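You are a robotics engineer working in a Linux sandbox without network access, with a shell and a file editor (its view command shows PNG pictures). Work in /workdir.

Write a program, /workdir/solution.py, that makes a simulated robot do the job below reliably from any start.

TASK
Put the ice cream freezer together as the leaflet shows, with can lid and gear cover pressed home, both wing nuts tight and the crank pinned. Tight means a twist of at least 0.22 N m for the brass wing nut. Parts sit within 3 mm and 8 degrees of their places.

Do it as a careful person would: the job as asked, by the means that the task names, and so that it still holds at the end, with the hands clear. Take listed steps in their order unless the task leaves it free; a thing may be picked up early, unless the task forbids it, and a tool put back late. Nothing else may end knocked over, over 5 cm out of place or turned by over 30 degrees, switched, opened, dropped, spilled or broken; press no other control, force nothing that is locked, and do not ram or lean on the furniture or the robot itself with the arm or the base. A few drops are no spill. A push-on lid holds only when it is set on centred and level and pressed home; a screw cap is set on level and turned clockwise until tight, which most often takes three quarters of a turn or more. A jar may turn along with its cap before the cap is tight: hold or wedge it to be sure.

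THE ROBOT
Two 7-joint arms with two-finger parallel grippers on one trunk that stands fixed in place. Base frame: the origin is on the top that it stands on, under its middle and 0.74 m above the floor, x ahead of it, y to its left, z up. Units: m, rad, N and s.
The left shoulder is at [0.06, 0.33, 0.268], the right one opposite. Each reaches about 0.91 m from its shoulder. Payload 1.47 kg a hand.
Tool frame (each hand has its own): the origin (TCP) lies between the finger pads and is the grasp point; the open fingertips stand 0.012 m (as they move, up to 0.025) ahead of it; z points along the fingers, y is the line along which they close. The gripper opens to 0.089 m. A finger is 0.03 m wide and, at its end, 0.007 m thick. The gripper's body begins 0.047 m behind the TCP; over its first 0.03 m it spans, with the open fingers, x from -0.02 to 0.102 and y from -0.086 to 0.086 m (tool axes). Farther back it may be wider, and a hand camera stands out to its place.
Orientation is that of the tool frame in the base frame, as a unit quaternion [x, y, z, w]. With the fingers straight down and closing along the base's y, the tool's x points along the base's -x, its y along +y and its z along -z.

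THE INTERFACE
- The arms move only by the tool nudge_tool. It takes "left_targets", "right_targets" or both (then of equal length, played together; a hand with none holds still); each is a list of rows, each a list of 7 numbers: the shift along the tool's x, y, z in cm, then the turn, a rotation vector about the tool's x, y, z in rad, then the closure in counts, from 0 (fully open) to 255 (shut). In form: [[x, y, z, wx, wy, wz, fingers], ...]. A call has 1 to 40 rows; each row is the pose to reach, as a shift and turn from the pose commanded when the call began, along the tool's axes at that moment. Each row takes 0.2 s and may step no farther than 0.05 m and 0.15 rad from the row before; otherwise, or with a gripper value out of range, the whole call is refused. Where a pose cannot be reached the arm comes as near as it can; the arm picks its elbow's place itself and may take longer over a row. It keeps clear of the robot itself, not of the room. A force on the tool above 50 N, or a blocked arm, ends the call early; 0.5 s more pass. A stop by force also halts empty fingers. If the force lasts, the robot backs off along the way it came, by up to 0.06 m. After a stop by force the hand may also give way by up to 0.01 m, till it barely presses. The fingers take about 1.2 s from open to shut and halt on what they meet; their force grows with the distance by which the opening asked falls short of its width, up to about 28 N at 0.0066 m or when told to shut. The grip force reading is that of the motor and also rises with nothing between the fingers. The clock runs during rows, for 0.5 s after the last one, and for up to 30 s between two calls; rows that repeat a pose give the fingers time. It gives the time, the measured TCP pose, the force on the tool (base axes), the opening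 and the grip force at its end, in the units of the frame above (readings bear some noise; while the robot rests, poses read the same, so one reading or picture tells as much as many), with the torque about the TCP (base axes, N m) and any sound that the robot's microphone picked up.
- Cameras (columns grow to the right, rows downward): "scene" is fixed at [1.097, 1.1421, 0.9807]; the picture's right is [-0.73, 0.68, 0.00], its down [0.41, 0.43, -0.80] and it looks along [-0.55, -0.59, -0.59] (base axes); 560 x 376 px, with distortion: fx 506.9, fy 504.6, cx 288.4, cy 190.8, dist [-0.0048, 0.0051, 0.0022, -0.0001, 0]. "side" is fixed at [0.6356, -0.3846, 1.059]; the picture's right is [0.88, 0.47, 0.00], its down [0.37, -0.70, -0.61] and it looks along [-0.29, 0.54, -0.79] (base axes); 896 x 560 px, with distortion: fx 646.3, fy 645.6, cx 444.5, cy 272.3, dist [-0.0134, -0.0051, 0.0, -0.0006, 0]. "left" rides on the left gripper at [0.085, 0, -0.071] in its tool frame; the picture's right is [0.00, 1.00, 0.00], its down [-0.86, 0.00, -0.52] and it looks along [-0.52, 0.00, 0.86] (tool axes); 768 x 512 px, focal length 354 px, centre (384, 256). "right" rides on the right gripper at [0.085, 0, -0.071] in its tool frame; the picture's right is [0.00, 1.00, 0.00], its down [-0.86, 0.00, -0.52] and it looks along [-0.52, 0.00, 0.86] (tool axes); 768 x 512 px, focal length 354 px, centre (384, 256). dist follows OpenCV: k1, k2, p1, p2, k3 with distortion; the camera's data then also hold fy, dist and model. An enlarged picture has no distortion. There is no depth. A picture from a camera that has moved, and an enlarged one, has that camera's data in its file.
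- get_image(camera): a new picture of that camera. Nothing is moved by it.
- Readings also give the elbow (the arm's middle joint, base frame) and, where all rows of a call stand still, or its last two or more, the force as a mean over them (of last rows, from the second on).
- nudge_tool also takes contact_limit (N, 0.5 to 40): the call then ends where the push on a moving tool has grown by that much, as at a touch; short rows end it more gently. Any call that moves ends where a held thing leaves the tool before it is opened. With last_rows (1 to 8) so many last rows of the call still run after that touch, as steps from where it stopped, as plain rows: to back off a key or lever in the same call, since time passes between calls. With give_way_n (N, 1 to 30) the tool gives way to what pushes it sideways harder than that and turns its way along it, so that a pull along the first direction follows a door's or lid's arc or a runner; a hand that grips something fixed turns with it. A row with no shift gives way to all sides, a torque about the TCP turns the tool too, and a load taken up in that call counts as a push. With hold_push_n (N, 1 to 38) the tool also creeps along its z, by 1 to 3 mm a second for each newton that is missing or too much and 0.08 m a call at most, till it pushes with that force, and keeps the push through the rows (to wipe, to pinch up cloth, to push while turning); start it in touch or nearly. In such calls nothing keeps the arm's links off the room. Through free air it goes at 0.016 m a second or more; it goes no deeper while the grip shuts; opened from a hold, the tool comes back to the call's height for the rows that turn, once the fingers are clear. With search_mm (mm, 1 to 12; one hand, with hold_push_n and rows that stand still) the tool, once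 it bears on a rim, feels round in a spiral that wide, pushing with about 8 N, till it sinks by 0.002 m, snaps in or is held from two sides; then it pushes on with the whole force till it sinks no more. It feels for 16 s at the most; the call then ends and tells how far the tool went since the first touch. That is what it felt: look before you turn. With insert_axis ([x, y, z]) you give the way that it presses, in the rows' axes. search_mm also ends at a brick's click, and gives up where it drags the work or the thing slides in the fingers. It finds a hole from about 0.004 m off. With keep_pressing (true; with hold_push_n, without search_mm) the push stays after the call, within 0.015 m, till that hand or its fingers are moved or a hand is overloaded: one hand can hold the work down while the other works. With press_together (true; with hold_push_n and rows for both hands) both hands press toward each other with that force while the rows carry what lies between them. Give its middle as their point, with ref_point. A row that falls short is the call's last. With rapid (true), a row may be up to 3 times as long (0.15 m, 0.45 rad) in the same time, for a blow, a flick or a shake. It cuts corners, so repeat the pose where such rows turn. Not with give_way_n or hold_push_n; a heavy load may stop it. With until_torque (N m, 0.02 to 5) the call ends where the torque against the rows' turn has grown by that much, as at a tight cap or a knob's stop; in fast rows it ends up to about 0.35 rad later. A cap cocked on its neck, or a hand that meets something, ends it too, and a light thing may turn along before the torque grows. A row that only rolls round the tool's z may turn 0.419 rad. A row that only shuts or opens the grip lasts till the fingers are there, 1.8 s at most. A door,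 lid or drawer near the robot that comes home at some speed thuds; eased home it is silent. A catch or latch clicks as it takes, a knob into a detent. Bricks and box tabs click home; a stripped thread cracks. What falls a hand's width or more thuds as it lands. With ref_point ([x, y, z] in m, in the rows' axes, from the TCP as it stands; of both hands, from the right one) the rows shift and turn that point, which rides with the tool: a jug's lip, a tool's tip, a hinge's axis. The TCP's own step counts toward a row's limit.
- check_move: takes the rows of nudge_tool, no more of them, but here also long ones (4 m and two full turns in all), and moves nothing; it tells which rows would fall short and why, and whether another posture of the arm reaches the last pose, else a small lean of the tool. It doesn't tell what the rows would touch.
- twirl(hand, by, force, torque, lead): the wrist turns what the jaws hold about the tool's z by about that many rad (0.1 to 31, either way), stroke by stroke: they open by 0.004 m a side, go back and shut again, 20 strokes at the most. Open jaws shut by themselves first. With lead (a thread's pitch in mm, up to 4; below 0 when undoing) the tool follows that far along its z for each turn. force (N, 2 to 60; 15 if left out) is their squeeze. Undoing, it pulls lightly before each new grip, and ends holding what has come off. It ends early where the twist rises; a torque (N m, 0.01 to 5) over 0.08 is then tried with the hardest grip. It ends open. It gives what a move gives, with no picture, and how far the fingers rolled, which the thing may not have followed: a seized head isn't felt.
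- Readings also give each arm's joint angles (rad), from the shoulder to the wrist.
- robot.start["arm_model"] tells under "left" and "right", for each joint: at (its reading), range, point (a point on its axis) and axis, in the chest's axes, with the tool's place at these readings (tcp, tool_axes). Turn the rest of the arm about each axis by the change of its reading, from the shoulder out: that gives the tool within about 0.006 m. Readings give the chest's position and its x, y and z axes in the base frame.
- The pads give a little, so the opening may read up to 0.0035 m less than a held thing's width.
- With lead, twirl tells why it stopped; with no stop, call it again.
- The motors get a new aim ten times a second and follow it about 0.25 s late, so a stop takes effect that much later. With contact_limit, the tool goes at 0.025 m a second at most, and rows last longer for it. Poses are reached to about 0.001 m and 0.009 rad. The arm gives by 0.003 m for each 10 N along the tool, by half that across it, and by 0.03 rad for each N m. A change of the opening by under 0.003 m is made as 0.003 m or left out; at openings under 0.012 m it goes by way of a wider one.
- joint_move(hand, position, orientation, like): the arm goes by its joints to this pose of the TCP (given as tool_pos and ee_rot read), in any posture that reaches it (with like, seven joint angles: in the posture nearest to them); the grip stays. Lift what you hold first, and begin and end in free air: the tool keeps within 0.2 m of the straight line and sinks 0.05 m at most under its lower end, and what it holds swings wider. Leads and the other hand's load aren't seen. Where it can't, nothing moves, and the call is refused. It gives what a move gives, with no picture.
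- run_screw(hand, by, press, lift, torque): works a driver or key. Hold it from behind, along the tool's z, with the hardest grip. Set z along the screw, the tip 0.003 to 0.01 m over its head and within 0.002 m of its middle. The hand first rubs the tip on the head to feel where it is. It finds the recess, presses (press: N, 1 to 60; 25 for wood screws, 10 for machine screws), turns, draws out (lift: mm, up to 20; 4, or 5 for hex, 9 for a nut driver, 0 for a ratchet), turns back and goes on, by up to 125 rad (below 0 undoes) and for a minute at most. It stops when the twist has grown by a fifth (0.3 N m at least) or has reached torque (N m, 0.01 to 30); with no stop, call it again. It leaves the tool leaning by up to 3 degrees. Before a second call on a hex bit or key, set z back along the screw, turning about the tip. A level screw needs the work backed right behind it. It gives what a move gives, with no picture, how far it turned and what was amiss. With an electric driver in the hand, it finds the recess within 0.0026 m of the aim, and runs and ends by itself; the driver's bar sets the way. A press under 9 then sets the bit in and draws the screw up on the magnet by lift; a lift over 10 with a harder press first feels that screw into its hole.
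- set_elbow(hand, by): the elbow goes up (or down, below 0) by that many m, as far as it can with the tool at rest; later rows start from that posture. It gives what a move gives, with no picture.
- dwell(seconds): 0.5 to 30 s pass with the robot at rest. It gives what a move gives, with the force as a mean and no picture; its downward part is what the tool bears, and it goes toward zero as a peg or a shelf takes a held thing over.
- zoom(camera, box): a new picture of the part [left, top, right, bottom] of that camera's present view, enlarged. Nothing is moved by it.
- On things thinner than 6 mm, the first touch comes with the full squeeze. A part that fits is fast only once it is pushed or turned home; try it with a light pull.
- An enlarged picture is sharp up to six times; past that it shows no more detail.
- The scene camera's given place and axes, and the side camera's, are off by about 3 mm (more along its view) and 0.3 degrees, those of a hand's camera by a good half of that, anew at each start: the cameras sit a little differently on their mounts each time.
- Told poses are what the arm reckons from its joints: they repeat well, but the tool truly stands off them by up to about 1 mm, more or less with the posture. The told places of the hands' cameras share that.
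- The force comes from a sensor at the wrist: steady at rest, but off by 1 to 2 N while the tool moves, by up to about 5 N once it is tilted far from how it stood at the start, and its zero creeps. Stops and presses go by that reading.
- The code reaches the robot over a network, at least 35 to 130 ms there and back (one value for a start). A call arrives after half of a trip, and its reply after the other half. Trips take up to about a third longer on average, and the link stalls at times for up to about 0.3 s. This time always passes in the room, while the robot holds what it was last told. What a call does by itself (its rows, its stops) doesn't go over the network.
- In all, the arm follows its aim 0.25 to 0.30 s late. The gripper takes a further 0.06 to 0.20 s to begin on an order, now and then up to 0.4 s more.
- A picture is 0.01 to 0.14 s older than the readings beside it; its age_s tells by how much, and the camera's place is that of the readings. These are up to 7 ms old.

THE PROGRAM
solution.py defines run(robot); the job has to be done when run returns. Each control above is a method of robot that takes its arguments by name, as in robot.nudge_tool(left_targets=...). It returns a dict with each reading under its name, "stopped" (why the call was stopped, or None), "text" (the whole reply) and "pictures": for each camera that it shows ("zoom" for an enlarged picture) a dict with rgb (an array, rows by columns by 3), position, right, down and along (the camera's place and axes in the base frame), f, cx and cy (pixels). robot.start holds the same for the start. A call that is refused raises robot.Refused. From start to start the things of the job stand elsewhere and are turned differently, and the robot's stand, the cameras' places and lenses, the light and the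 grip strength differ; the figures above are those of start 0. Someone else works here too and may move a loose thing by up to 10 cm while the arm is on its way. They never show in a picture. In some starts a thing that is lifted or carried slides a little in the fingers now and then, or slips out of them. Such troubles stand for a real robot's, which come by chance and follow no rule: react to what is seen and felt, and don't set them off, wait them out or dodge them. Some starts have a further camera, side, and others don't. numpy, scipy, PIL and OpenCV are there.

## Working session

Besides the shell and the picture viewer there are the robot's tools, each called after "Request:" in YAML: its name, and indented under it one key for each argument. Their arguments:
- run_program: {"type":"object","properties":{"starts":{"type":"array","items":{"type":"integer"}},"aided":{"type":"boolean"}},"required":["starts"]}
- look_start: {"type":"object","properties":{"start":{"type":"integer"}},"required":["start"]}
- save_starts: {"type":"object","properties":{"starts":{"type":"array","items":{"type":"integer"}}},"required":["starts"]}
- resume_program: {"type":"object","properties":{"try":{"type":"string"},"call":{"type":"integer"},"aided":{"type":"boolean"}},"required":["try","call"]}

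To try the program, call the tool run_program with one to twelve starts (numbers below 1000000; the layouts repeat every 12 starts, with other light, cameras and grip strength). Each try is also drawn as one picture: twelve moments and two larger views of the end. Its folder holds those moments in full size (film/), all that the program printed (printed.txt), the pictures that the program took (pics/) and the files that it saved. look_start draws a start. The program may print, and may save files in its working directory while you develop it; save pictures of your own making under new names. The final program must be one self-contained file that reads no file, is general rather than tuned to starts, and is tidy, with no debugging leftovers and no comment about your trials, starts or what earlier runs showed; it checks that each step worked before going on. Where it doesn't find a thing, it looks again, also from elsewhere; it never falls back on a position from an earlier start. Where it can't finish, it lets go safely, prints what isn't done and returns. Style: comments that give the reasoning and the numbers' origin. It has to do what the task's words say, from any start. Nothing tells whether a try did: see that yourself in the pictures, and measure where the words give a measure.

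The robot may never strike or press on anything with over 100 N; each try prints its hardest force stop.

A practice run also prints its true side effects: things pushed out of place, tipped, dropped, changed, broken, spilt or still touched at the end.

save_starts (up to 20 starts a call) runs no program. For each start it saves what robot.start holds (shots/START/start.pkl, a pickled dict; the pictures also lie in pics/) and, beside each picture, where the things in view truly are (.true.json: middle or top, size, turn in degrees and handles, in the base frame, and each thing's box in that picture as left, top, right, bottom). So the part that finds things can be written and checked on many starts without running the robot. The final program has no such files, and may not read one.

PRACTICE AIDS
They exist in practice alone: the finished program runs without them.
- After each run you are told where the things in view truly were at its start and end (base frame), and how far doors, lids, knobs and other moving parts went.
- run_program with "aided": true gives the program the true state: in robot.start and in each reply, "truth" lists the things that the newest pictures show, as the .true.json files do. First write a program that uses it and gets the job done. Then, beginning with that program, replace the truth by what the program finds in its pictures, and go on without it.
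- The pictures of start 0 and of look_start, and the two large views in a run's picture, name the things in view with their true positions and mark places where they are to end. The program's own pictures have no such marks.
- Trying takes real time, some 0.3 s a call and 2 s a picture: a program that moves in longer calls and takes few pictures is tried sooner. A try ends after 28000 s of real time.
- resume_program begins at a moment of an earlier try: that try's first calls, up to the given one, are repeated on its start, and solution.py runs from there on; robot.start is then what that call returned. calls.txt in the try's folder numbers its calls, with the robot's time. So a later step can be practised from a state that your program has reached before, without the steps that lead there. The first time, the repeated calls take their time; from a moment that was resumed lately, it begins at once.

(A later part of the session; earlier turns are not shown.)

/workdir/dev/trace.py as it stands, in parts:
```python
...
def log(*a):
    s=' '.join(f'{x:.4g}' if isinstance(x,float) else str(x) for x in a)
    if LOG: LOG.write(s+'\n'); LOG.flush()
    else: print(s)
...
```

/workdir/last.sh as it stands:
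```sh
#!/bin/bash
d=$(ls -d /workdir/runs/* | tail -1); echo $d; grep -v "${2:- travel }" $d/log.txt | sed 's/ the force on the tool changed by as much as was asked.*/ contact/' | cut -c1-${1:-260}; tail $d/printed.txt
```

```bash
cd /workdir; grep -v " travel " runs/030_start24/log.txt | sed 's/ the force on the tool changed by as much as was asked.*/ contact/' | cut -c1-190 | awk 'NR>20' | head -130
```

```text
28 t=53.1 fetch r [303.7 197.5 194.6] F [0.1 0.2 0.6] M [-0.02  0.01  0.  ] w=34.7 {'contact_limit': 6} 
29 t=54.8 jaws r [303.7 197.4 194.2] F [ 0.5 -0.2  0.3] M [-0.12 -0.14 -0.02] w=10.9  
30 t=58.2 make_room r [350.6 196.9 193.7] F [-5.2 -1.   0.1] M [-0.09  0.01  0.22] w=10.9 {'contact_limit': 25} 
31 t=60.1 jaws r [350.6 197.  193.7] F [-0.3 -0.1  0.1] M [ 0.02 -0.04  0.  ] w=34.3  
32 t=61.7 release r [356.7 195.4 214.7] F [0.  0.3 0.1] M [-0.05  0.    0.  ] w=34.3  
33 t=63.0 release r [359.3 193.3 263.9] F [0.  0.2 0.2] M [-0.02  0.01  0.  ] w=34.3  
  fit#5 locate tub n=1 q=[0.48] d= [-0.05  0.18  0.31] r= [ 0.41 -0.08  0.13]
  detect can 15 True [ 41. 169.  77.] 2.7s
  detect leaflet 15 True [-44. 622. 133.] 1.8s
  detect frame 15 True [267. 464.  16.] 1.4s
  detect lid 15 True [ 334. -172.   14.] 1.6s
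  detect dasher 15 True [412. 139.  31.] 2.0s
  detect crank 15 True [382. 490.  13.] 7.4s
  detect cover 15 True [186. 697.  18.] 8.7s
  detect gear 15 True [391. 650.  13.] 6.3s
  detect nut 1 15 True [481. 412.   9.] 10.5s
  detect nut 2 15 True [325. 106.   9.] 9.7s
  detect pin 15 True [187. 604.  20.] 4.2s
  detect block 15 True [382. 572.  14.] 2.0s
SURVEY lost [] t=74
#### INSTALL can
PLAN can cost 3.8 left grip 1 stop False 8.1s
42 t=106.1 jaws l [304.2 635.8 393.5] F [0.1 0.2 0.3] M [-0.01 -0.03  0.01] w=25.8  
  fit#6 locate can n=1 q=[0.86] d= [1.06 2.03 0.65] r= [ 0.01  0.22 -0.  ]
47 t=113.6 fetch l [ 41.6 125.7 192.4] F [-0.4  0.2  0.2] M [-0.03 -0.05  0.  ] w=25.8  
  fit#7 locate can n=1 q=[0.84] d= [-0.07  0.28  0.8 ] r= [-0.04 -0.05  0.  ]
50 t=117.9 fetch l [ 41.5 125.9 157.4] F [-0.1  0.  -0.1] M [ 0.01 -0.01  0.  ] w=25.8 {'contact_limit': 6} 
51 t=119.7 jaws l [ 41.4 125.7 157.5] F [-0.3 -0.2  0.4] M [0.04 0.03 0.06] w=5.1  
52 t=121.5 lift l [ 42.4 125.8 198. ] F [ 0.2  0.  -2.8] M [-0.12  0.02  0.  ] w=5.1  
  fit#8 inspect can n=1 q=[0.88] d= [-0.15  0.38  0.07] r= [-0.39 -0.13 -0.32]
  fit#9 inspect can n=1 q=[0.88] d= [-0.41  0.41  0.01] r= [-0.42 -0.15  0.04]
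   JOINTS [ 0.881 -0.524 -0.073  1.766 -0.045  1.904  1.696] asked [ 0.741 -0.521  0.003  1.767 -0.     1.902  1.638]
65 t=147.2 sight l [399.8 188.9 386.1] F [ 0.3  0.  -2.8] M [-0.04 -0.12  0.  ] w=5.1  
69 t=152.4 sight l [239.3 149.2 385.8] F [ 0.3  0.  -2.8] M [-0.03 -0.09 -0.01] w=5.1  
72 t=156.5 sight l [319.7 229.7 386.5] F [ 0.1 -0.3 -2.5] M [ 0.   -0.11  0.  ] w=5.1  
  fit#10 sight tub n=3 q=[0.6  0.46 0.64] d= [ 2.02  0.88 -0.68] r= [ 0.01  0.02 -0.26]
73 t=157.8 insert l [321.  229.9 372. ] F [ 0.1 -0.1 -2.6] M [-0.03 -0.11  0.  ] w=5.1  
  fit#11 inspect can n=1 q=[0.94] d= [ 0.02  0.1  -0.13] r= [-0.18  0.1   0.1 ]
  fit#12 inspect can n=1 q=[0.93] d= [-0.    0.1  -0.14] r= [-0.17  0.09  0.12]
75 t=159.8 insert l [320.9 230.1 364. ] F [ 0.3  0.  -2.5] M [-0.04 -0.09  0.  ] w=5.1  
76 t=168.6 insert l [320.7 230.9 261.3] F [ 0.3 -0.2 -2.4] M [-0.02 -0.09  0.  ] w=5.1 {'contact_limit': 5} 
77 t=176.3 insert l [320.8 231.4 181.5] F [ 0.3 -0.1 -2.2] M [-0.08 -0.14  0.01] w=5.1 {'contact_limit': 5} stopped in row 35 (left hand): contact
SHORT can 1.177 lean [0. 0. 0.]
78 t=178.0 jaws l [320.7 231.5 181.4] F [0.1 0.  0.3] M [-0.01  0.02  0.  ] w=11.9  
79 t=179.9 release l [320.6 231.6 201.8] F [ 0.2 -0.1  0.1] M [0.02 0.04 0.  ] w=11.9  
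80 t=181.1 release l [321.4 231.1 252.3] F [ 0.5 -0.5  0.8] M [0.07 0.06 0.  ] w=11.9  
  fit#13 locate can n=1 q=[0.79] d= [ 0.41  0.39 -0.11] r= [-0.43 -0.14 -0.  ]
RESULT can in tub [ 1.  -0.8 25.1] [-0.6  0.1 60.2] t=182 wall 751
#### INSTALL dasher
PLAN dasher cost 2.1 left grip 4 stop False 14.8s
83 t=199.1 jaws l [321.4 231.3 251.7] F [ 0.1 -0.1  0.2] M [ 0.01  0.02 -0.01] w=28.9  
  fit#14 locate dasher n=1 q=[0.65] d= [ 0.06 -0.49  0.1 ] r= [ 0.04 -0.24 -0.44]
87 t=204.5 fetch l [415.2  30.3  71. ] F [0.1 0.2 0.1] M [-0.02  0.01  0.  ] w=28.9  
  fit#15 locate dasher n=1 q=[0.69] d= [-0.29  0.34 -0.01] r= [ 0.08 -0.32 -0.26]
90 t=208.8 fetch l [414.   50.6  41.9] F [ 0.3 -0.1  0.3] M [-0.01  0.05  0.02] w=28.9 {'contact_limit': 6} 
91 t=210.4 jaws l [413.9  50.4  42.1] F [-0.1 -0.3  0.4] M [0.03 0.   0.03] w=8.8  
92 t=212.2 lift l [413.4  50.6  82.6] F [ 0.2 -0.3 -1.5] M [-0.1   0.03  0.01] w=8.8  
  fit#16 inspect dasher n=1 q=[0.67] d= [-0.21  0.04 -0.57] r= [0.29 0.06 0.06]
  fit#17 inspect dasher n=1 q=[0.71] d= [-0.06  0.01 -0.97] r= [ 0.29 -0.11  0.08]
   JOINTS [ 0.819  0.035  0.038  1.805 -0.45   1.487  1.511] asked [ 0.708  0.034  0.152  1.805 -0.455  1.489  1.51 ]
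   JOINTS [ 0.733  0.026 -0.031  1.78  -0.305  1.536  1.47 ] asked [ 0.573  0.028  0.127  1.779 -0.305  1.537  1.473]
   JOINTS [ 0.476  0.009 -0.257  1.702  0.141  1.679  1.358] asked [0.168 0.01  0.053 1.7   0.142 1.682 1.361]
   JOINTS [ 0.229 -0.009 -0.483  1.62   0.586  1.824  1.25 ] asked [-0.237 -0.008 -0.021  1.62   0.59   1.827  1.248]
108 t=241.4 sight l [282.7 254.7 429.6] F [ 0.3  0.2 -1. ] M [ 0.04  0.   -0.03] w=8.8  
109 t=242.4 sight l [282.7 254.7 429.6] F [ 0.2  0.1 -1. ] M [ 0.05  0.   -0.03] w=8.8  
110 t=243.5 sight l [282.7 254.7 429.6] F [ 0.4  0.1 -1. ] M [ 0.05  0.01 -0.05] w=8.8  
  fit#18 sight can n=0 q=[] d= [0. 0. 0.] r= [0. 0. 0.]
  fit#19 sight can n=0 q=[] d= [0. 0. 0.] r= [0. 0. 0.]
PRINT the can is not where it was; trying again
  detect tub 2 True [278. 246. 110.] 0.5s
   JOINTS [ 1.114 -0.969  0.271  2.203 -0.394  2.176  2.466] asked [ 1.217 -0.946  0.234  2.196 -0.409  2.209  2.539]
   JOINTS [ 1.546 -1.318  0.182  2.501 -0.515  2.178  2.423] asked [ 1.662 -1.297  0.157  2.489 -0.522  2.231  2.519]
  detect tub 2 False  0.2s
  fit#20 examine tub n=2 q=[0.51 0.64] d= [-0.4   0.4  -0.04] r= [ 0.03 -0.06  0.36]
163 t=318.2 sight l [278.3 254.5 429.5] F [ 0.5 -0.1 -0.9] M [ 0.07  0.04 -0.08] w=8.8  
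164 t=319.1 sight l [278.3 254.5 429.5] F [ 0.4 -0.1 -0.7] M [ 0.1   0.04 -0.07] w=8.8  
165 t=322.8 sight l [278.3 254.5 429.5] F [ 0.3 -0.2 -0.8] M [ 0.1   0.03 -0.06] w=8.8  
  fit#21 sight can n=0 q=[] d= [0. 0. 0.] r= [0. 0. 0.]
  fit#22 sight can n=0 q=[] d= [0. 0. 0.] r= [0. 0. 0.]
PRINT the can is not where it was; trying again
   JOINTS [ 1.276 -0.789  0.112  2.112 -0.503  2.068  1.958] asked [ 1.389 -0.778  0.062  2.105 -0.528  2.106  2.02 ]
   JOINTS [ 1.466 -0.792  0.105  2.121 -0.522  2.159  2.119] asked [ 1.573 -0.785  0.057  2.113 -0.538  2.194  2.182]
  detect tub 2 False  0.2s
  detect tub 3 False  0.5s
  detect tub 3 False  0.2s
  detect tub 3 True [278. 245. 110.] 0.4s
   JOINTS [ 0.918 -0.983  0.021  2.079 -0.384  2.046  2.395] asked [ 1.019 -0.98  -0.007  2.07  -0.41   2.077  2.466]
   JOINTS [ 0.93  -1.216  0.003  2.527 -0.367  1.847  2.484] asked [ 1.041 -1.218 -0.034  2.519 -0.401  1.885  2.56 ]
  detect tub 2 False  0.2s
  fit#23 examine tub n=2 q=[0.59 0.52] d= [0.58 0.26 0.47] r= [-0.04 -0.26 -0.12]
235 t=424.1 sight l [284.4 234.9 430.3] F [ 0.2 -0.4 -1.3] M [ 0.01  0.   -0.01] w=8.8  
236 t=425.1 sight l [284.4 234.9 430.3] F [ 0.2 -0.2 -1.6] M [ 0.03  0.01 -0.01] w=8.8  
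237 t=426.1 sight l [284.4 234.9 430.3] F [ 0.  -0.4 -1.5] M [ 0.03  0.   -0.03] w=8.8  
  fit#24 sight can n=0 q=[] d= [0. 0. 0.] r= [0. 0. 0.]
  fit#25 sight can n=0 q=[] d= [0. 0. 0.] r= [0. 0. 0.]
PRINT the can is not where it was; trying again
PRINT the dasher is not where it was; trying again
245 t=442.3 recover l [321.3 286.3 496. ] F [ 0.  -0.2 -0.3] M [ 0.02  0.02 -0.03] w=0.0 {'contact_limit': 15} 
247 t=446.2 jaws l [304.6 272.1 457.1] F [ 0.2 -0.1  0.5] M [ 0.04  0.   -0.03] w=88.7  
  detect tub 2 True [277. 247. 110.] 0.8s
  detect tub 2 True [277. 246. 110.] 0.7s
  fit#26 examine tub n=2 q=[0.57 0.57] d= [-0.05  0.   -0.05] r= [-0.02  0.07 -0.09]
  detect dasher 2 False  0.3s
  detect dasher 3 False  0.3s
   JOINTS [ 0.466 -0.047 -0.475  1.791  0.401  2.035 -2.236] asked [ 0.644 -0.054 -0.642  1.794  0.392  2.029 -2.23 ]
   JOINTS [ 0.468 -0.045 -0.473  1.791  0.398  2.033 -2.238] asked [ 0.644 -0.054 -0.642  1.794  0.392  2.029 -2.23 ]
  detect dasher 3 False  0.3s
  detect dasher 3 False  0.3s
271 t=485.0 jaws r [239.4 170.4 356.1] F [0.1 0.4 0.8] M [-0.12  0.02 -0.01] w=88.7  
  detect dasher 3 False  0.3s
  detect dasher 3 False  0.3s
  detect dasher 3 False  0.3s
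  detect dasher 3 False  0.3s
  detect dasher 3 False  0.3s
  detect dasher 11 False  1.8s
  detect dasher 13 False  1.6s
PRINT the dasher is not to be seen; trying again
   JOINTS [ 1.742 -0.747  0.173  2.382 -0.422  2.051  2.585] asked [ 1.852 -0.734  0.1    2.374 -0.439  2.082  2.644]
  detect dasher 2 False  0.3s
  detect dasher 3 False  0.3s
  detect dasher 3 False  0.3s
  detect dasher 3 False  0.4s
  detect dasher 3 False  0.3s
  detect dasher 3 False  0.3s
  detect dasher 3 False  0.3s
  detect dasher 3 False  0.3s
  detect dasher 3 False  0.3s
  detect dasher 11 False  1.4s
  detect dasher 13 False  1.4s
PRINT the dasher is not to be seen; trying again
```

```bash
cd /workdir; for n in 25 29 30 31 34; do echo == $n $(tail -n 1 runs/030_start$n/log.txt | cut -c1-100); done; dmesg 2>/dev/null | grep -i -E "oom|killed" | tail -3 | cut -c1-200; F() { grep -v " travel \|JOINTS" runs/030_start$1/log.txt | sed 's/ the force on the tool changed by as much as was asked.*/ contact/; s/ M \[[^]]*\]//' | cut -c1-${2:-170}; }; F 26 | sed -n '/INSTALL nut 1/,$p' | grep -v "stroke\|jaws" | head -60
```

```text
== 25 detect lid 13 True [ 37. 156. 14.] 8.2s
== 29 detect frame 13 True [263. 461. 16.] 5.0s
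== 30 detect leaflet 13 True [ 262. -516. 132.] 6.4s
== 31 detect lid 13 True [237. -83. 14.] 6.6s
== 34 detect dasher 13 True [341. 9. 32.] 14.5s
#### INSTALL nut 1
PLAN nut 1 cost 9.6 right grip 27 stop [487. 193.   0.] 5.4s
  fit#52 locate nut n=1 q=[0.46] d= [ 0.05 -0.44  0.09] r= [ 0.03  0.14 -4.24]
  fit#53 locate nut n=1 q=[0.73] d= [ 0.19 -0.32  0.35] r= [-10.39 -11.82  -4.25]
PRINT the nut 1 lies otherwise than was thought; trying again
197 t=460.4 recover r [494.  202.  144.2] F [ 0.5 -0.4 -0.6] w=59.5 {'contact_limit': 15} 
PLAN nut 1 cost 9.0 left grip 8 stop [487. 193.   0.] 5.4s
  fit#54 locate nut n=1 q=[0.68] d= [ 0.54 -0.15  0.01] r= [ 0.02 -0.02 -0.05]
205 t=480.1 fetch l [520.7 227.1  41.8] F [0.2 0.3 0.1] w=59.2  
  fit#55 locate nut n=1 q=[0.73] d= [ 0.25  0.11 -0.02] r= [-0.12 -0.04  0.08]
208 t=484.5 fetch l [499.4 204.8  25.6] F [0.  0.2 0.2] w=59.2 {'contact_limit': 6} 
210 t=488.4 lift l [499.1 205.1  65.8] F [ 0.3  0.4 -0.3] w=48.0  
  fit#56 inspect nut n=1 q=[0.78] d= [ 0.08  0.16 -0.05] r= [0.09 0.27 0.07]
  fit#57 inspect nut n=1 q=[0.7] d= [-0.22  0.07  0.33] r= [-0.06  0.11 -0.4 ]
  fit#58 inspect nut n=1 q=[0.74] d= [ 0.17  0.06 -0.04] r= [ 0.22 -0.38  0.26]
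  fit#59 inspect nut n=1 q=[0.75] d= [ 0.24  0.05 -0.1 ] r= [ 0.23 -0.46  0.24]
219 t=505.1 lay l [495.7 179.4  35.1] F [-0.2  0.3 -0.4] w=48.0  
220 t=507.6 lay l [495.8 179.3  29.3] F [-0.5  0.3  0.1] w=48.0 {'contact_limit': 3} stopped in row 8 (left hand): contact
222 t=510.7 release l [499.9 170.7  46.6] F [-0.1  0.3  0.1] w=59.5  
223 t=511.9 release l [511.4 150.7  90.3] F [-0.2  0.1 -0.6] w=59.5  
  fit#60 locate nut n=1 q=[0.78] d= [ 0.19  0.2  -0.22] r= [ 0.4   0.18 -0.6 ]
PLAN nut 1 cost 5.2 right grip 0 stop False 1.8s
  fit#61 locate nut n=1 q=[0.72] d= [-0.26 -0.16  0.3 ] r= [-0.14  0.01  0.13]
233 t=532.0 fetch r [486.9 193.3  62.9] F [ 0.4 -0.6 -0.7] w=34.5  
  fit#62 locate nut n=1 q=[0.78] d= [0.15 0.07 0.38] r= [-0.36 -0.11 -0.26]
236 t=536.4 fetch r [486.7 193.8  27.9] F [ 0.6 -0.5 -0.4] w=34.5 {'contact_limit': 6} 
238 t=539.6 lift r [486.8 193.6  67.9] F [ 0.5 -0.6 -0.8] w=18.0  
  fit#63 inspect nut n=1 q=[0.75] d= [-0.07 -0.71 -0.26] r= [-0.12 -0.23  0.37]
  fit#64 inspect nut n=1 q=[0.69] d= [-1.36 -0.56  1.26] r= [ 0.31  0.57 -0.2 ]
251 t=565.7 sight r [194.6 189.1 266.9] F [ 0.5 -0.3 -0.6] w=18.0  
254 t=569.5 sight r [114.3 149.7 266.9] F [ 0.6 -0.4 -0.9] w=18.0  
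257 t=573.5 sight r [194.6 230.1 267.4] F [ 0.5  0.  -0.7] w=18.0  
  fit#65 sight tub n=2 q=[0.67 0.64] d= [-0.34  0.29  0.5 ] r= [-0.01 -0.02 -0.46]
258 t=574.8 insert r [194.8 229.9 259.7] F [ 0.5 -0.3 -0.5] w=18.0  
  fit#66 inspect nut n=1 q=[0.74] d= [-0.01  0.08 -0.03] r= [ 0.31  0.17 -0.38]
  fit#67 inspect nut n=1 q=[0.76] d= [ 0.01  0.08 -0.06] r= [ 0.31  0.17 -0.38]
260 t=577.0 insert r [194.7 230.  251.1] F [ 0.6 -0.3 -0.8] w=18.0  
261 t=579.7 insert r [194.  230.1 245.9] F [ 0.  -0.2 -0.2] w=17.3 {'contact_limit': 5} stopped in row 9 (right hand): contact
SHORT nut 1 8.684 lean [0. 0. 0.]
  fit#68 screw nut n=1 q=[0.75] d= [-0.15 -0.11 -0.56] r= [  0.07   0.11 -17.26]
266 t=590.5 screw r [193.9 230.  245.4] F [ 0.5 -0.4 -0.5] w=56.5  
  fit#69 screw nut n=1 q=[0.74] d= [ 0.27 -0.1  -0.08] r= [ 0.05 -0.01 -2.92]
272 t=603.3 screw r [194.4 230.3 244.9] F [ 0.3 -0.5 -0.5] w=56.0  
  fit#70 screw nut n=1 q=[0.77] d= [-0.16 -0.2  -0.14] r= [ 0.01 -0.09 -0.75]
278 t=616.1 screw r [193.9 229.9 243.6] F [ 0.2 -0.2 -0.2] w=56.0  
  fit#71 screw nut n=1 q=[0.77] d= [0.07 0.07 0.01] r= [ 0.03 -0.    0.23]
284 t=628.5 screw r [193.5 230.2 244.1] F [ 0.1 -0.4 -0.1] w=56.0  
  fit#72 screw nut n=1 q=[0.77] d= [-0.11 -0.   -0.1 ] r= [ 0.04 -0.02  0.3 ]
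290 t=641.0 screw r [194.4 230.2 243. ] F [ 0.2 -0.4 -0.3] w=56.0  
  fit#73 screw nut n=1 q=[0.77] d= [-0.07 -0.07 -0.01] r= [ 0.05 -0.05  0.08]
296 t=653.8 screw r [194.  229.8 242.1] F [ 0.1 -0.1 -0.2] w=56.0  
  fit#74 screw nut n=1 q=[0.74] d= [0.01 0.01 0.14] r= [ 0.02 -0.06 -0.15]
302 t=666.9 screw r [193.8 229.8 242.1] F [ 0.2 -0.3 -0.2] w=56.0  
  fit#75 screw nut n=1 q=[0.76] d= [ 0.03 -0.07 -0.26] r= [ 0.04 -0.05  0.08]
308 t=680.1 screw r [194.5 230.  241.2] F [ 0.3 -0.3  0. ] w=56.0  
  fit#76 screw nut n=1 q=[0.71] d= [-0.05  0.01 -0.11] r= [ 0.01 -0.07 -0.06]
314 t=692.8 screw r [194.1 229.5 240.7] F [ 0.4 -0.3  0.2] w=56.0  
  fit#77 screw nut n=1 q=[0.74] d= [ 0.2  -0.05 -0.21] r= [ 0.02 -0.03  0.24]
320 t=707.4 screw r [194.4 229.7 239.8] F [-0.2 -0.5  0.1] w=56.0  
  fit#78 screw nut n=1 q=[0.72] d= [ 0.03 -0.09 -0.23] r= [ 0.02 -0.11  0.11]
```

```bash
cd /workdir; cat > lg.sh <<'E'
#!/bin/bash
# lg.sh run_start from-regex [exclude] [lines] [width]
grep -v " travel \|JOINTS" /workdir/runs/$1/log.txt | sed -n "/$2/,\$p" | grep -vE "${3:-^$}" | sed -E 's/ the force on the tool changed by as much as was asked.*/ contact/; s/stopped in row ([0-9]+) \([a-z]+ hand\)/stop\1/; s/ M \[([^]]*) +([-0-9.]+) *\]/ Mz \2/; s/\{.contact_limit.: ([0-9.]+)\}/cl\1/; s/ +/ /g; s/\[ /[/g; s/ \]/]/g' | head -${4:-60} | cut -c1-${5:-170}
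E
chmod +x lg.sh; ./lg.sh 030_start26 "fit#80" "jaws" 28;  echo; ./lg.sh 030_start27 "INSTALL nut 1" "jaws|inspect|stroke|screw [lr]|fetch|detect" 50
```

```text
 fit#80 screw nut n=1 q=[0.08] d= [0.2 0.32 -0.94] r= [-0.01 0.01 -6.86]
PRINT the nut 1 is not where it was; trying again
415 t=838.3 recover r [199.8 241.6 286.7] F [0. -0.9 -0.1] Mz 0.01 w=56.5 cl15 
 fit#81 examine nut n=2 q=[0.1 0.15] d= [4.94 7.65 0.3] r= [-0. 0.04 -0.89]
 fit#82 examine nut n=2 q=[0.2 0.15] d= [-2.43 3.52 -2.84] r= [20.76 -3. 0.05]
 detect nut 1 2 False 0.4s
 detect nut 1 3 False 0.6s
 detect nut 1 3 False 0.6s
 detect nut 1 3 True [-6. 260. 12.] 0.7s
 detect nut 1 2 False 0.3s
 fit#83 examine nut n=2 q=[0.02 0.] d= [2.95 3.39 0.2] r= [0.03 -0.02 -1.04]
 fit#84 examine nut n=2 q=[0.04 0.01] d= [4.25 6.04 0.07] r= [-9.09 6.46 10.28]
 detect nut 1 3 False 0.6s
 detect nut 1 3 False 0.6s
 detect nut 1 3 False 0.6s
 detect nut 1 3 False 0.6s
 detect nut 1 11 False 3.7s
 detect nut 1 13 False 4.3s
PRINT the nut 1 is not to be seen; trying again
 fit#85 examine nut n=2 q=[0.15 0.13] d= [-2.44 2.45 -0.15] r= [0.01 -0.05 -1.11]
 fit#86 examine nut n=2 q=[0.14 0.14] d= [-1.8 2.66 -2.4] r= [15.3 -2.99 2.47]
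 detect nut 1 2 False 0.5s
 detect nut 1 3 False 0.5s
 detect nut 1 3 False 0.5s
 detect nut 1 3 False 0.5s
 detect nut 1 3 False 0.5s
 detect nut 1 3 False 0.5s
 detect nut 1 3 False 0.5s

#### INSTALL nut 1
PLAN nut 1 cost 17.4 left grip 12 stop [468. 286. 9.] 24.3s
 fit#47 locate nut n=1 q=[0.8] d= [-1.35 1.15 0.27] r= [-0.08 -0.21 3.32]
 fit#48 locate nut n=1 q=[0.79] d= [0.45 -0.11 0.25] r= [-0.06 -0.07 0.18]
204 t=426.6 lift l [447.7 293.9 68.5] F [0.1 0.2 -0.4] Mz 0. w=48.0 
208 t=431.3 lay l [450.1 296.6 33.9] F [0.1 0.5 0.] Mz 0.03 w=48.0 
209 t=433.6 lay l [449.6 296.3 29.] F [0.4 0.2 0.4] Mz 0.02 w=48.0 cl3 stop8: contact
211 t=436.9 release l [457.4 292.1 47.1] F [0.2 0.2 0.1] Mz 0.01 w=59.2 
212 t=438.0 release l [475.7 282.3 93.] F [0.6 0.6 0.1] Mz 0.05 w=59.2 
 fit#53 locate nut n=1 q=[0.36] d= [-2.06 -2.79 -0.] r= [0.08 -0.09 2.]
 fit#54 locate nut n=1 q=[0.8] d= [-2. -2.59 -0.14] r= [14.01 -8.31 0.21]
PLAN nut 1 cost 13.3 left grip 15 stop [340. 20. 0.] 9.4s
 fit#55 locate nut n=1 q=[0.74] d= [0.75 -0.45 -0.24] r= [0.47 -0.37 -0.33]
 fit#56 locate nut n=1 q=[0.76] d= [0.07 -0.11 -0.13] r= [0.38 -0.09 0.45]
225 t=468.2 lift l [447. 294.3 64.4] F [0.9 0.1 -0.6] Mz 0. w=47.2 
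237 t=500.8 lay l [341.7 20.2 37.3] F [-0.2 0.1 -1.] Mz 0. w=46.8 
238 t=503.4 lay l [341.6 20.3 31.8] F [-0.3 0.3 -0.6] Mz 0. w=46.8 cl3 stop9: contact
240 t=506.6 release l [358.5 25.1 41.2] F [-0.3 0.3 -1.1] Mz 0.02 w=59.2 
241 t=507.8 release l [401.4 37.7 65.5] F [-0.1 0.3 -1.2] Mz 0.02 w=59.2 
 fit#61 locate nut n=1 q=[0.75] d= [4.18 2.98 0.04] r= [0.14 0.12 4.21]
PLAN nut 1 cost 4.8 right grip 0 stop False 1.0s
 fit#62 locate nut n=1 q=[0.6] d= [0.82 0.31 0.02] r= [0.19 0.23 -0.11]
 fit#63 locate nut n=1 q=[0.73] d= [0.12 -0.24 0.2] r= [-0.15 -0.07 0.23]
256 t=535.2 lift r [344.4 23.1 67.5] F [0.5 0. -0.5] Mz -0.01 w=18.0 
270 t=567.3 sight r [232.4 197. 267.8] F [0.5 0. -0.4] Mz -0.02 w=18.0 
273 t=571.0 sight r [152.5 157.4 267.6] F [0.4 -0.2 -0.3] Mz -0.02 w=18.0 
276 t=574.6 sight r [192.8 237.7 266.8] F [0.4 -0.1 -0.3] Mz -0.02 w=18.0 
 fit#66 sight tub n=2 q=[0.56 0.6] d= [1.15 0.61 0.01] r= [-0. 0.01 -0.04]
277 t=575.8 insert r [194.2 238. 259.3] F [0.5 -0.1 -0.2] Mz -0.02 w=18.0 
279 t=577.9 insert r [193.9 238. 251.5] F [0.5 0. -0.3] Mz -0.01 w=18.0 
280 t=580.7 insert r [193.5 238.1 245.] F [0.5 0. 0.3] Mz 0. w=18.0 cl5 stop10: contact
SHORT nut 1 7.401 lean [0. 0. 0.]
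 fit#69 screw nut n=1 q=[0.81] d= [0.16 -0.01 -0.36] r= [0.04 0.05 -2.39]
 fit#70 screw nut n=1 q=[0.8] d= [0.01 -0.13 0.14] r= [0.04 -0.01 0.3]
 fit#71 screw nut n=1 q=[0.81] d= [0.31 0.03 -0.26] r= [0.02 0.08 -0.]
 fit#72 screw nut n=1 q=[0.81] d= [-0.25 -0.28 -0.02] r= [0.01 0.05 -0.08]
 fit#73 screw nut n=1 q=[0.78] d= [0.04 0.07 0.01] r= [-0.03 0.09 0.54]
 fit#74 screw nut n=1 q=[0.81] d= [-0.04 -0.09 -0.27] r= [0.05 0.08 -0.07]
 fit#75 screw nut n=1 q=[0.81] d= [0.07 0.02 -0.23] r= [0.02 0.04 -0.03]
 fit#76 screw nut n=1 q=[0.79] d= [-0.09 -0. 0.29] r= [0.09 0.08 -0.38]
 fit#77 screw nut n=1 q=[0.8] d= [-0.06 0.01 -0.4] r= [0.08 0.12 0.3]
 fit#78 screw nut n=1 q=[0.8] d= [0.19 0.13 -0.08] r= [0.07 0.1 0.22]
 fit#79 screw nut n=1 q=[0.76] d= [-0.16 -0.35 -0.16] r= [0.02 0.12 0.28]
 fit#80 screw nut n=1 q=[0.77] d= [0.06 0.18 -0.01] r= [0.09 0.06 0.59]
 fit#81 screw nut n=1 q=[0.08] d= [0.08 -0.06 -0.63] r= [-0.01 -0.01 -24.15]
PRINT the nut 1 is not where it was; trying again
459 t=873.7 recover r [227.7 233. 284.9] F [0.7 0.1 -0.2] Mz -0.02 w=56.0 cl15 
 fit#82 examine nut n=2 q=[0.09 0.14] d= [3.82 -12.04 0.19] r= [0.13 0.06 -2.98]
 fit#83 examine nut n=2 q=[0.13 0.15] d= [6.19 -12.61 4.13] r= [-6.77 -3.48 2.78]
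PRINT the nut 1 is not to be seen; trying again
```

```bash
cd /workdir; grep -v " travel \|JOINTS" runs/030_start26/log.txt | sed -n '/fit#79/,/fit#80/p' | sed -E 's/ +/ /g; s/stopped in row ([0-9]+) \([a-z]+ hand\)/stop\1/' | cut -c1-190 | awk 'NR<22 || NR%6==0'; grep -v " travel \|JOINTS" runs/030_start27/log.txt | sed -n '/fit#80/,/fit#81/p' | sed -E 's/ +/ /g; s/stopped in row ([0-9]+) \([a-z]+ hand\)/stop\1/' | cut -c1-150 | awk 'NR<14 || NR%12==0'
```

```text
 fit#79 screw nut n=1 q=[0.74] d= [-0.16 0.18 0.11] r= [0.04 0.07 0.78]
336 t=745.7 screw r [194.1 229.9 238.6] F [ 0.1 -0.5 0.3] M [0.08 0.02 0.01] w=56.0 
337 t=747.6 jaws r [194.1 229.9 238.6] F [-0.5 -0.8 0.5] M [0.09 0.05 0.06] w=17.3 
338 t=748.7 stroke r [194.1 230. 238.5] F [-0.4 -0.1 0.5] M [ 0.09 -0.01 0.05] w=16.8 {'hold_push_n': 3, 'until_torque': 0.1} stop2: the torque grew by the amount asked; the commanded pose i
339 t=749.8 stroke r [194.1 229.9 238.4] F [-0.2 -0.3 0.5] M [ 0.08 -0.02 0.05] w=16.8 {'hold_push_n': 3, 'until_torque': 0.1} stop2: the torque grew by the amount asked; the commanded pose 
340 t=750.9 stroke r [194.1 229.9 238.3] F [ 0.1 -0.3 0.3] M [0.09 0.03 0.05] w=17.3 {'hold_push_n': 3, 'until_torque': 0.1} stop2: the torque grew by the amount asked; the commanded pose is
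341 t=752.0 stroke r [194.1 229.9 238.2] F [-0.1 -0.8 0.4] M [0.15 0.03 0.06] w=17.3 {'hold_push_n': 3, 'until_torque': 0.1} stop2: the torque grew by the amount asked; the commanded pose is
342 t=753.1 stroke r [194.1 230. 238.1] F [ 0.2 -0.4 0.4] M [0.09 0.02 0.03] w=17.3 {'hold_push_n': 3, 'until_torque': 0.1} stop2: the torque grew by the amount asked; the commanded pose is 
343 t=754.2 stroke r [194. 230.1 238.1] F [ 0.2 -0.5 0.3] M [0.12 0. 0.03] w=17.3 {'hold_push_n': 3, 'until_torque': 0.1} stop2: the torque grew by the amount asked; the commanded pose is no
344 t=755.3 stroke r [194. 230.1 237.9] F [ 0. -0.3 0.4] M [ 0.07 -0.01 0.04] w=17.3 {'hold_push_n': 3, 'until_torque': 0.1} stop2: the torque grew by the amount asked; the commanded pose is
345 t=756.5 stroke r [194. 230.1 237.9] F [ 0.1 -0.3 0.3] M [0.09 0.03 0.03] w=17.3 {'hold_push_n': 3, 'until_torque': 0.1} stop2: the torque grew by the amount asked; the commanded pose is 
346 t=757.6 stroke r [194. 230.1 237.8] F [ 0.2 -0.4 0.2] M [0.08 0.03 0.02] w=17.3 {'hold_push_n': 3, 'until_torque': 0.1} stop2: the torque grew by the amount asked; the commanded pose is 
347 t=758.8 stroke r [194. 230.1 237.7] F [ 0.5 -0.5 0.2] M [0.1 0.04 0.03] w=17.3 {'hold_push_n': 3, 'until_torque': 0.1} stop2: the torque grew by the amount asked; the commanded pose is n
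348 t=759.9 stroke r [194. 230.1 237.6] F [ 0.5 -0.6 0.4] M [ 0.08 -0.02 0.02] w=17.3 {'hold_push_n': 3, 'until_torque': 0.1} stop2: the torque grew by the amount asked; the commanded pose i
349 t=760.9 stroke r [194. 230.1 237.6] F [ 0.5 -0.4 0.2] M [0.09 0.08 0.01] w=17.3 {'hold_push_n': 3, 'until_torque': 0.1} stop2: the torque grew by the amount asked; the commanded pose is 
350 t=762.0 stroke r [194. 230.1 237.6] F [ 0.1 -0.5 0.3] M [0.08 0.01 0.01] w=17.5 {'hold_push_n': 3, 'until_torque': 0.1} stop2: the torque grew by the amount asked; the commanded pose is 
351 t=763.1 stroke r [194.1 229.7 237.6] F [-0.2 0. 0.1] M [0.07 0.05 0.03] w=17.5 {'hold_push_n': 3, 'until_torque': 0.1} stop2: the torque grew by the amount asked; the commanded pose is n
352 t=764.2 stroke r [194.1 229.7 237.5] F [-0.2 -0.5 0.1] M [0.12 0.05 0. ] w=17.5 {'hold_push_n': 3, 'until_torque': 0.1} stop2: the torque grew by the amount asked; the commanded pose is 
353 t=765.3 stroke r [194. 229.6 237.5] F [ 0. -0.2 0.2] M [0.08 0.02 0.01] w=17.5 {'hold_push_n': 3, 'until_torque': 0.1} stop2: the torque grew by the amount asked; the commanded pose is n
354 t=766.3 stroke r [194. 229.6 237.4] F [ 0.6 -0.3 0.1] M [0.09 0.06 0. ] w=17.5 {'hold_push_n': 3, 'until_torque': 0.1} stop2: the torque grew by the amount asked; the commanded pose is n
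355 t=767.4 stroke r [194. 229.5 237.3] F [ 0.6 -0.7 0.1] M [0.15 0.09 0.01] w=17.5 {'hold_push_n': 3, 'until_torque': 0.1} stop2: the torque grew by the amount asked; the commanded pose is 
358 t=770.6 stroke r [194. 229.7 237.1] F [-0.2 -0.3 0.2] M [ 0.08 0. -0.01] w=17.5 {'hold_push_n': 3, 'until_torque': 0.1} stop2: the torque grew by the amount asked; the commanded pose is 
364 t=777.4 stroke r [193.9 230.1 236.2] F [ 0.1 -0.3 0.1] M [ 0.12 0.01 -0.06] w=18.0 {'hold_push_n': 3, 'until_torque': 0.1} stop2: the torque grew by the amount asked; the commanded pose 
370 t=785.5 stroke r [194.7 231. 235.6] F [0.6 0.6 0.4] M [ 0.13 0.05 -0.18] w=16.8 {'hold_push_n': 3, 'until_torque': 0.1} stop2: the torque grew by the amount asked; the commanded pose is 
376 t=792.3 stroke r [194.3 232.5 235.6] F [-0.1 0.5 0.6] M [ 0.09 0.04 -0.11] w=16.8 {'hold_push_n': 3, 'until_torque': 0.1} stop2: the torque grew by the amount asked; the commanded pose i
382 t=799.2 stroke r [194.9 234.9 235.8] F [0.7 1.7 0.3] M [ 0.12 -0.02 -0.09] w=16.8 {'hold_push_n': 3, 'until_torque': 0.1} stop2: the torque grew by the amount asked; the commanded pose i
388 t=806.0 stroke r [195.6 236.3 235.9] F [0.6 1.3 0.1] M [ 0.14 0. -0.14] w=16.8 {'hold_push_n': 3, 'until_torque': 0.1} stop2: the torque grew by the amount asked; the commanded pose is n
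394 t=812.5 stroke r [196.1 237.8 235.9] F [0.7 1.9 0.1] M [ 0.19 0.04 -0.11] w=16.8 {'hold_push_n': 3, 'until_torque': 0.1} stop2: the torque grew by the amount asked; the commanded pose is
400 t=819.1 stroke r [197.8 239.9 236.1] F [1.2 1.2 0.7] M [ 0.13 0. -0.09] w=16.8 {'hold_push_n': 3, 'until_torque': 0.1} stop2: the torque grew by the amount asked; the commanded pose is n
406 t=825.8 stroke r [201.5 241.9 236.4] F [2.5 1.9 0.8] M [0.08 0.01 0.04] w=16.8 {'hold_push_n': 3, 'until_torque': 0.1} stop2: the torque grew by the amount asked; the commanded pose is n
412 t=833.3 jaws r [202. 242.1 236.4] F [ 0. -0.9 -0.2] M [ 0.15 -0.01 0.02] w=56.5 
 fit#80 screw nut n=1 q=[0.77] d= [ 0.06 0.18 -0.01] r= [0.09 0.06 0.59]
351 t=750.3 screw r [193. 237.4 237.7] F [ 0.7 0. -0.1] M [ 0. 0.09 -0.02] w=56.0 
352 t=752.1 jaws r [193.3 237.6 237.5] F [ 1.2 0.7 -0.1] M [0.06 0.05 0. ] w=18.0 
353 t=753.2 stroke r [193.2 237.9 237.4] F [0.9 2.1 0. ] M [ 0.08 -0.01 -0.07] w=18.0 {'hold_push_n': 3, 'until_torque': 0.1} stop2: the torque grew b
354 t=754.5 stroke r [193.1 238.1 237.2] F [ 1. 2.1 -0.2] M [ 0.01 0.16 -0.06] w=17.6 {'hold_push_n': 3, 'until_torque': 0.1} stop3: the torque grew b
355 t=756.0 stroke r [193.3 238.2 237. ] F [0.2 0.2 0.8] M [-0.11 0.06 -0.04] w=16.8 {'hold_push_n': 3, 'until_torque': 0.1} stop4: the torque grew by
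356 t=758.2 stroke r [193.4 238.2 237. ] F [ 0.6 1.3 -0.3] M [ 0.08 0.05 -0.15] w=16.8 {'hold_push_n': 3, 'until_torque': 0.1} stop2: the torque grew 
357 t=759.3 stroke r [193.4 238.2 237. ] F [0.3 0.5 0.5] M [ 0.01 0.06 -0.17] w=16.8 {'hold_push_n': 3, 'until_torque': 0.1} stop2: the torque grew by
358 t=760.4 stroke r [193.4 238.2 237. ] F [ 0. -0.2 0.6] M [-0.06 0.1 -0.18] w=16.8 {'hold_push_n': 3, 'until_torque': 0.1} stop2: the torque grew by
359 t=761.5 stroke r [193.4 238.3 237. ] F [ 0.5 0.9 -0.2] M [ 0.07 0.02 -0.15] w=16.8 {'hold_push_n': 3, 'until_torque': 0.1} stop2: the torque grew 
360 t=762.5 stroke r [193.4 238.4 237. ] F [ 0.7 1.6 -0.1] M [ 0.04 0.05 -0.2 ] w=16.8 {'hold_push_n': 3, 'until_torque': 0.1} stop2: the torque grew 
361 t=763.6 stroke r [193.5 238.5 237. ] F [0.6 1.8 0. ] M [-0.02 0.05 -0.23] w=16.8 {'hold_push_n': 3, 'until_torque': 0.1} stop2: the torque grew by
362 t=764.7 stroke r [193.5 238.6 237. ] F [ 0.7 1.7 -0.2] M [ 0.02 0.05 -0.22] w=16.8 {'hold_push_n': 3, 'until_torque': 0.1} stop2: the torque grew 
373 t=777.1 stroke r [193.4 240.2 236.5] F [ 0.3 1.8 -0.2] M [ 0.06 0.01 -0.14] w=16.8 {'hold_push_n': 3, 'until_torque': 0.1} stop2: the torque grew 
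385 t=790.3 stroke r [197.2 244.4 236.4] F [1.1 1.4 0.1] M [-0.02 0.02 -0.18] w=16.8 {'hold_push_n': 3, 'until_torque': 0.1} stop2: the torque grew by
397 t=803.7 stroke r [205.3 247.9 236.3] F [1.5 1. 0.1] M [-0.01 0.04 -0.13] w=16.8 {'hold_push_n': 3, 'until_torque': 0.1} stop2: the torque grew by 
409 t=817.0 stroke r [211.3 248.4 236. ] F [ 2.4 0.9 -0.2] M [-0.02 0.06 -0.15] w=16.8 {'hold_push_n': 3, 'until_torque': 0.1} stop2: the torque grew 
421 t=829.9 stroke r [218.9 246.7 235.7] F [ 2.7 0.4 -0.2] M [-0.01 0.13 -0.06] w=16.8 {'hold_push_n': 3, 'until_torque': 0.1} stop2: the torque grew 
433 t=842.9 stroke r [224.2 242.1 235.4] F [-0.3 -2.1 0.6] M [-0.1 0.08 -0.16] w=16.8 {'hold_push_n': 3, 'until_torque': 0.1} stop2: the torque grew b
445 t=855.9 stroke r [230.9 236.2 235.4] F [ 1.6 -1.3 0.4] M [-0.06 0.24 0.05] w=16.8 {'hold_push_n': 3, 'until_torque': 0.1} stop2: the torque grew b
 fit#81 screw nut n=1 q=[0.08] d= [ 0.08 -0.06 -0.63] r= [ -0.01 -0.01 -24.15]
```

```bash
cd /workdir; grep -h "stroke\|tight" runs/022_start7/log.txt | tail -n 16 | sed -E 's/ +/ /g' | cut -c1-130; echo; grep -h "stroke\|tight" runs/023_start7/log.txt | tail -n 14 | sed -E 's/ +/ /g' | cut -c1-130; grep "^353 " runs/030_start27/log.txt | cut -c150-500; grep -n "def stroke" -A32 runs/023_start7/solution.py | head -60
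```

```text
422 t=773.9 stroke r [378.2 233.3 240.1] F [ 0.3 -1. 3.1] M [0.04 0.06 0.02] w=16.8 {'hold_push_n': 3, 'until_torque': 0.1} 
427 t=787.4 stroke r [378.1 233.3 239.7] F [ 0.5 -0.5 3.3] M [0.03 0.09 0.03] w=16.8 {'hold_push_n': 3, 'until_torque': 0.1} 
432 t=800.7 stroke r [378.1 233.3 239. ] F [0.1 0. 3.2] M [0.01 0.08 0.03] w=16.8 {'hold_push_n': 3, 'until_torque': 0.1} 
437 t=814.0 stroke r [378.4 233.2 238.6] F [ 0.2 -0.3 3.1] M [0.01 0. 0.02] w=16.8 {'hold_push_n': 3, 'until_torque': 0.1} 
442 t=822.8 stroke r [377.8 233.9 238.4] F [0.8 1. 0.3] M [ 0.12 -0.09 -0.1 ] w=16.8 {'hold_push_n': 3, 'until_torque': 0.1} stopp
443 t=824.0 stroke r [377.9 233.9 238.3] F [-0.5 -1. 0.7] M [0.06 0.01 0.09] w=16.8 
444 t=825.2 stroke r [377.9 233.9 238.3] F [1. 0.3 0. ] M [0.03 0.13 0.13] w=16.8 
445 t=826.4 stroke r [377.9 233.9 238.3] F [0.6 0. 0.3] M [ 0.16 -0.06 0.15] w=16.8 
446 t=827.5 stroke r [377.9 233.9 238.3] F [-0.8 -1.5 0.9] M [ 0.03 -0.01 0.21] w=16.8 
447 t=828.7 stroke r [377.9 233.9 238.3] F [0.8 0.5 0. ] M [-0.02 -0.17 0.23] w=16.8 
448 t=829.9 stroke r [377.9 233.9 238.3] F [ 0.3 -0.1 0.2] M [ 0.06 -0.02 0.31] w=16.8 
449 t=831.1 stroke r [377.9 233.9 238.3] F [-0.2 -1. 0.4] M [-0.01 -0.02 0.31] w=16.8 
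450 t=832.3 stroke r [377.9 233.9 238.3] F [ 0.2 -0.9 0.7] M [0.09 0.21 0.3 ] w=16.8 
451 t=833.5 stroke r [377.9 233.9 238.3] F [1. 0.1 0.1] M [-0.02 0. 0.42] w=16.8 
 hand): the torque grew by the amount asked; the commanded pose is now the measured one
1701:    def stroke(self, arm, pivot, drift, step):
1702-        """Turn the gripped nut by half a turn, or less if that makes it tight; returns whether it does."""
1703-        start, zero = arm.aim, arm.read('ft_torque')[2]
1704-
1705-        def tool(angle):
1706-            return move(*drift * (1 - math.cos(angle)) / 2) @ start @ displaced(np.eye(4), np.r_[0, 0, 0, angle * EZ], pivot)
1707-
1708-        angles = np.linspace(0, math.pi, int(math.pi / step) + 2)[1:]
1709-        if not arm.play([tool(angle) for angle in angles], hold_push_n=3, until_torque=.1)['stopped']:
1710-            return False
1711-        # On its seat the twist grows by some 1.5 N m a rad, so the rest goes in small steps.
1712-        while norm(rotvec(inv(start) @ arm.aim)) < math.pi - .04:
1713-            arm.play([arm.aim @ turn(EZ * .035)] * 3)
1714-            if arm.read('ft_torque')[2] - zero > TIGHT:
1715-                return True
1716-        return False
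1717-
1718-    def screw(self, arm, seat):
1719-        """Turn the held nut down its stud until it is tight, and let go of it."""
1720-        name, posture, hold = arm.held, arm.joints, arm.hold
1721-        first, drift = arm.pose, np.zeros(3)
1722-        self.places[name], arm.held = arm.pose @ hold, None
1723-        for _ in range(18):                 # it has 8 mm to go, at 0.7 mm a stroke
1724-            before, nut = arm.pose, self.places[name]
1725-            tight = self.stroke(arm, apply(inv(before), nut[:3, 3]), drift, .35 if nut[2, 3] > seat[2, 3] + .0025 else .12)
1726-            pull = arm.force
1727-            self.places[name] = displaced(nut, np.r_[0, 0, -.0007, rotvec(arm.pose @ inv(before))], nut[:3, 3])
1728-            arm.jaws(WINGS_CLEAR)
1729-            # What pulled sideways at this stroke's end is allowed for in the next, at 0.2 mm a newton.
1730-            drift += (pull - arm.force) * (1, 1, 0) * .0002
1731-            view = self.snap(arm, apply(self.places[name], SHAPES[name].faces.reshape(-1, 3)))
1732-            nut, quality = self.measure(arm, name, [view], (.0005, .0005, .0012, .005, .005, .25))
1733-            if quality[0] < .3:
```

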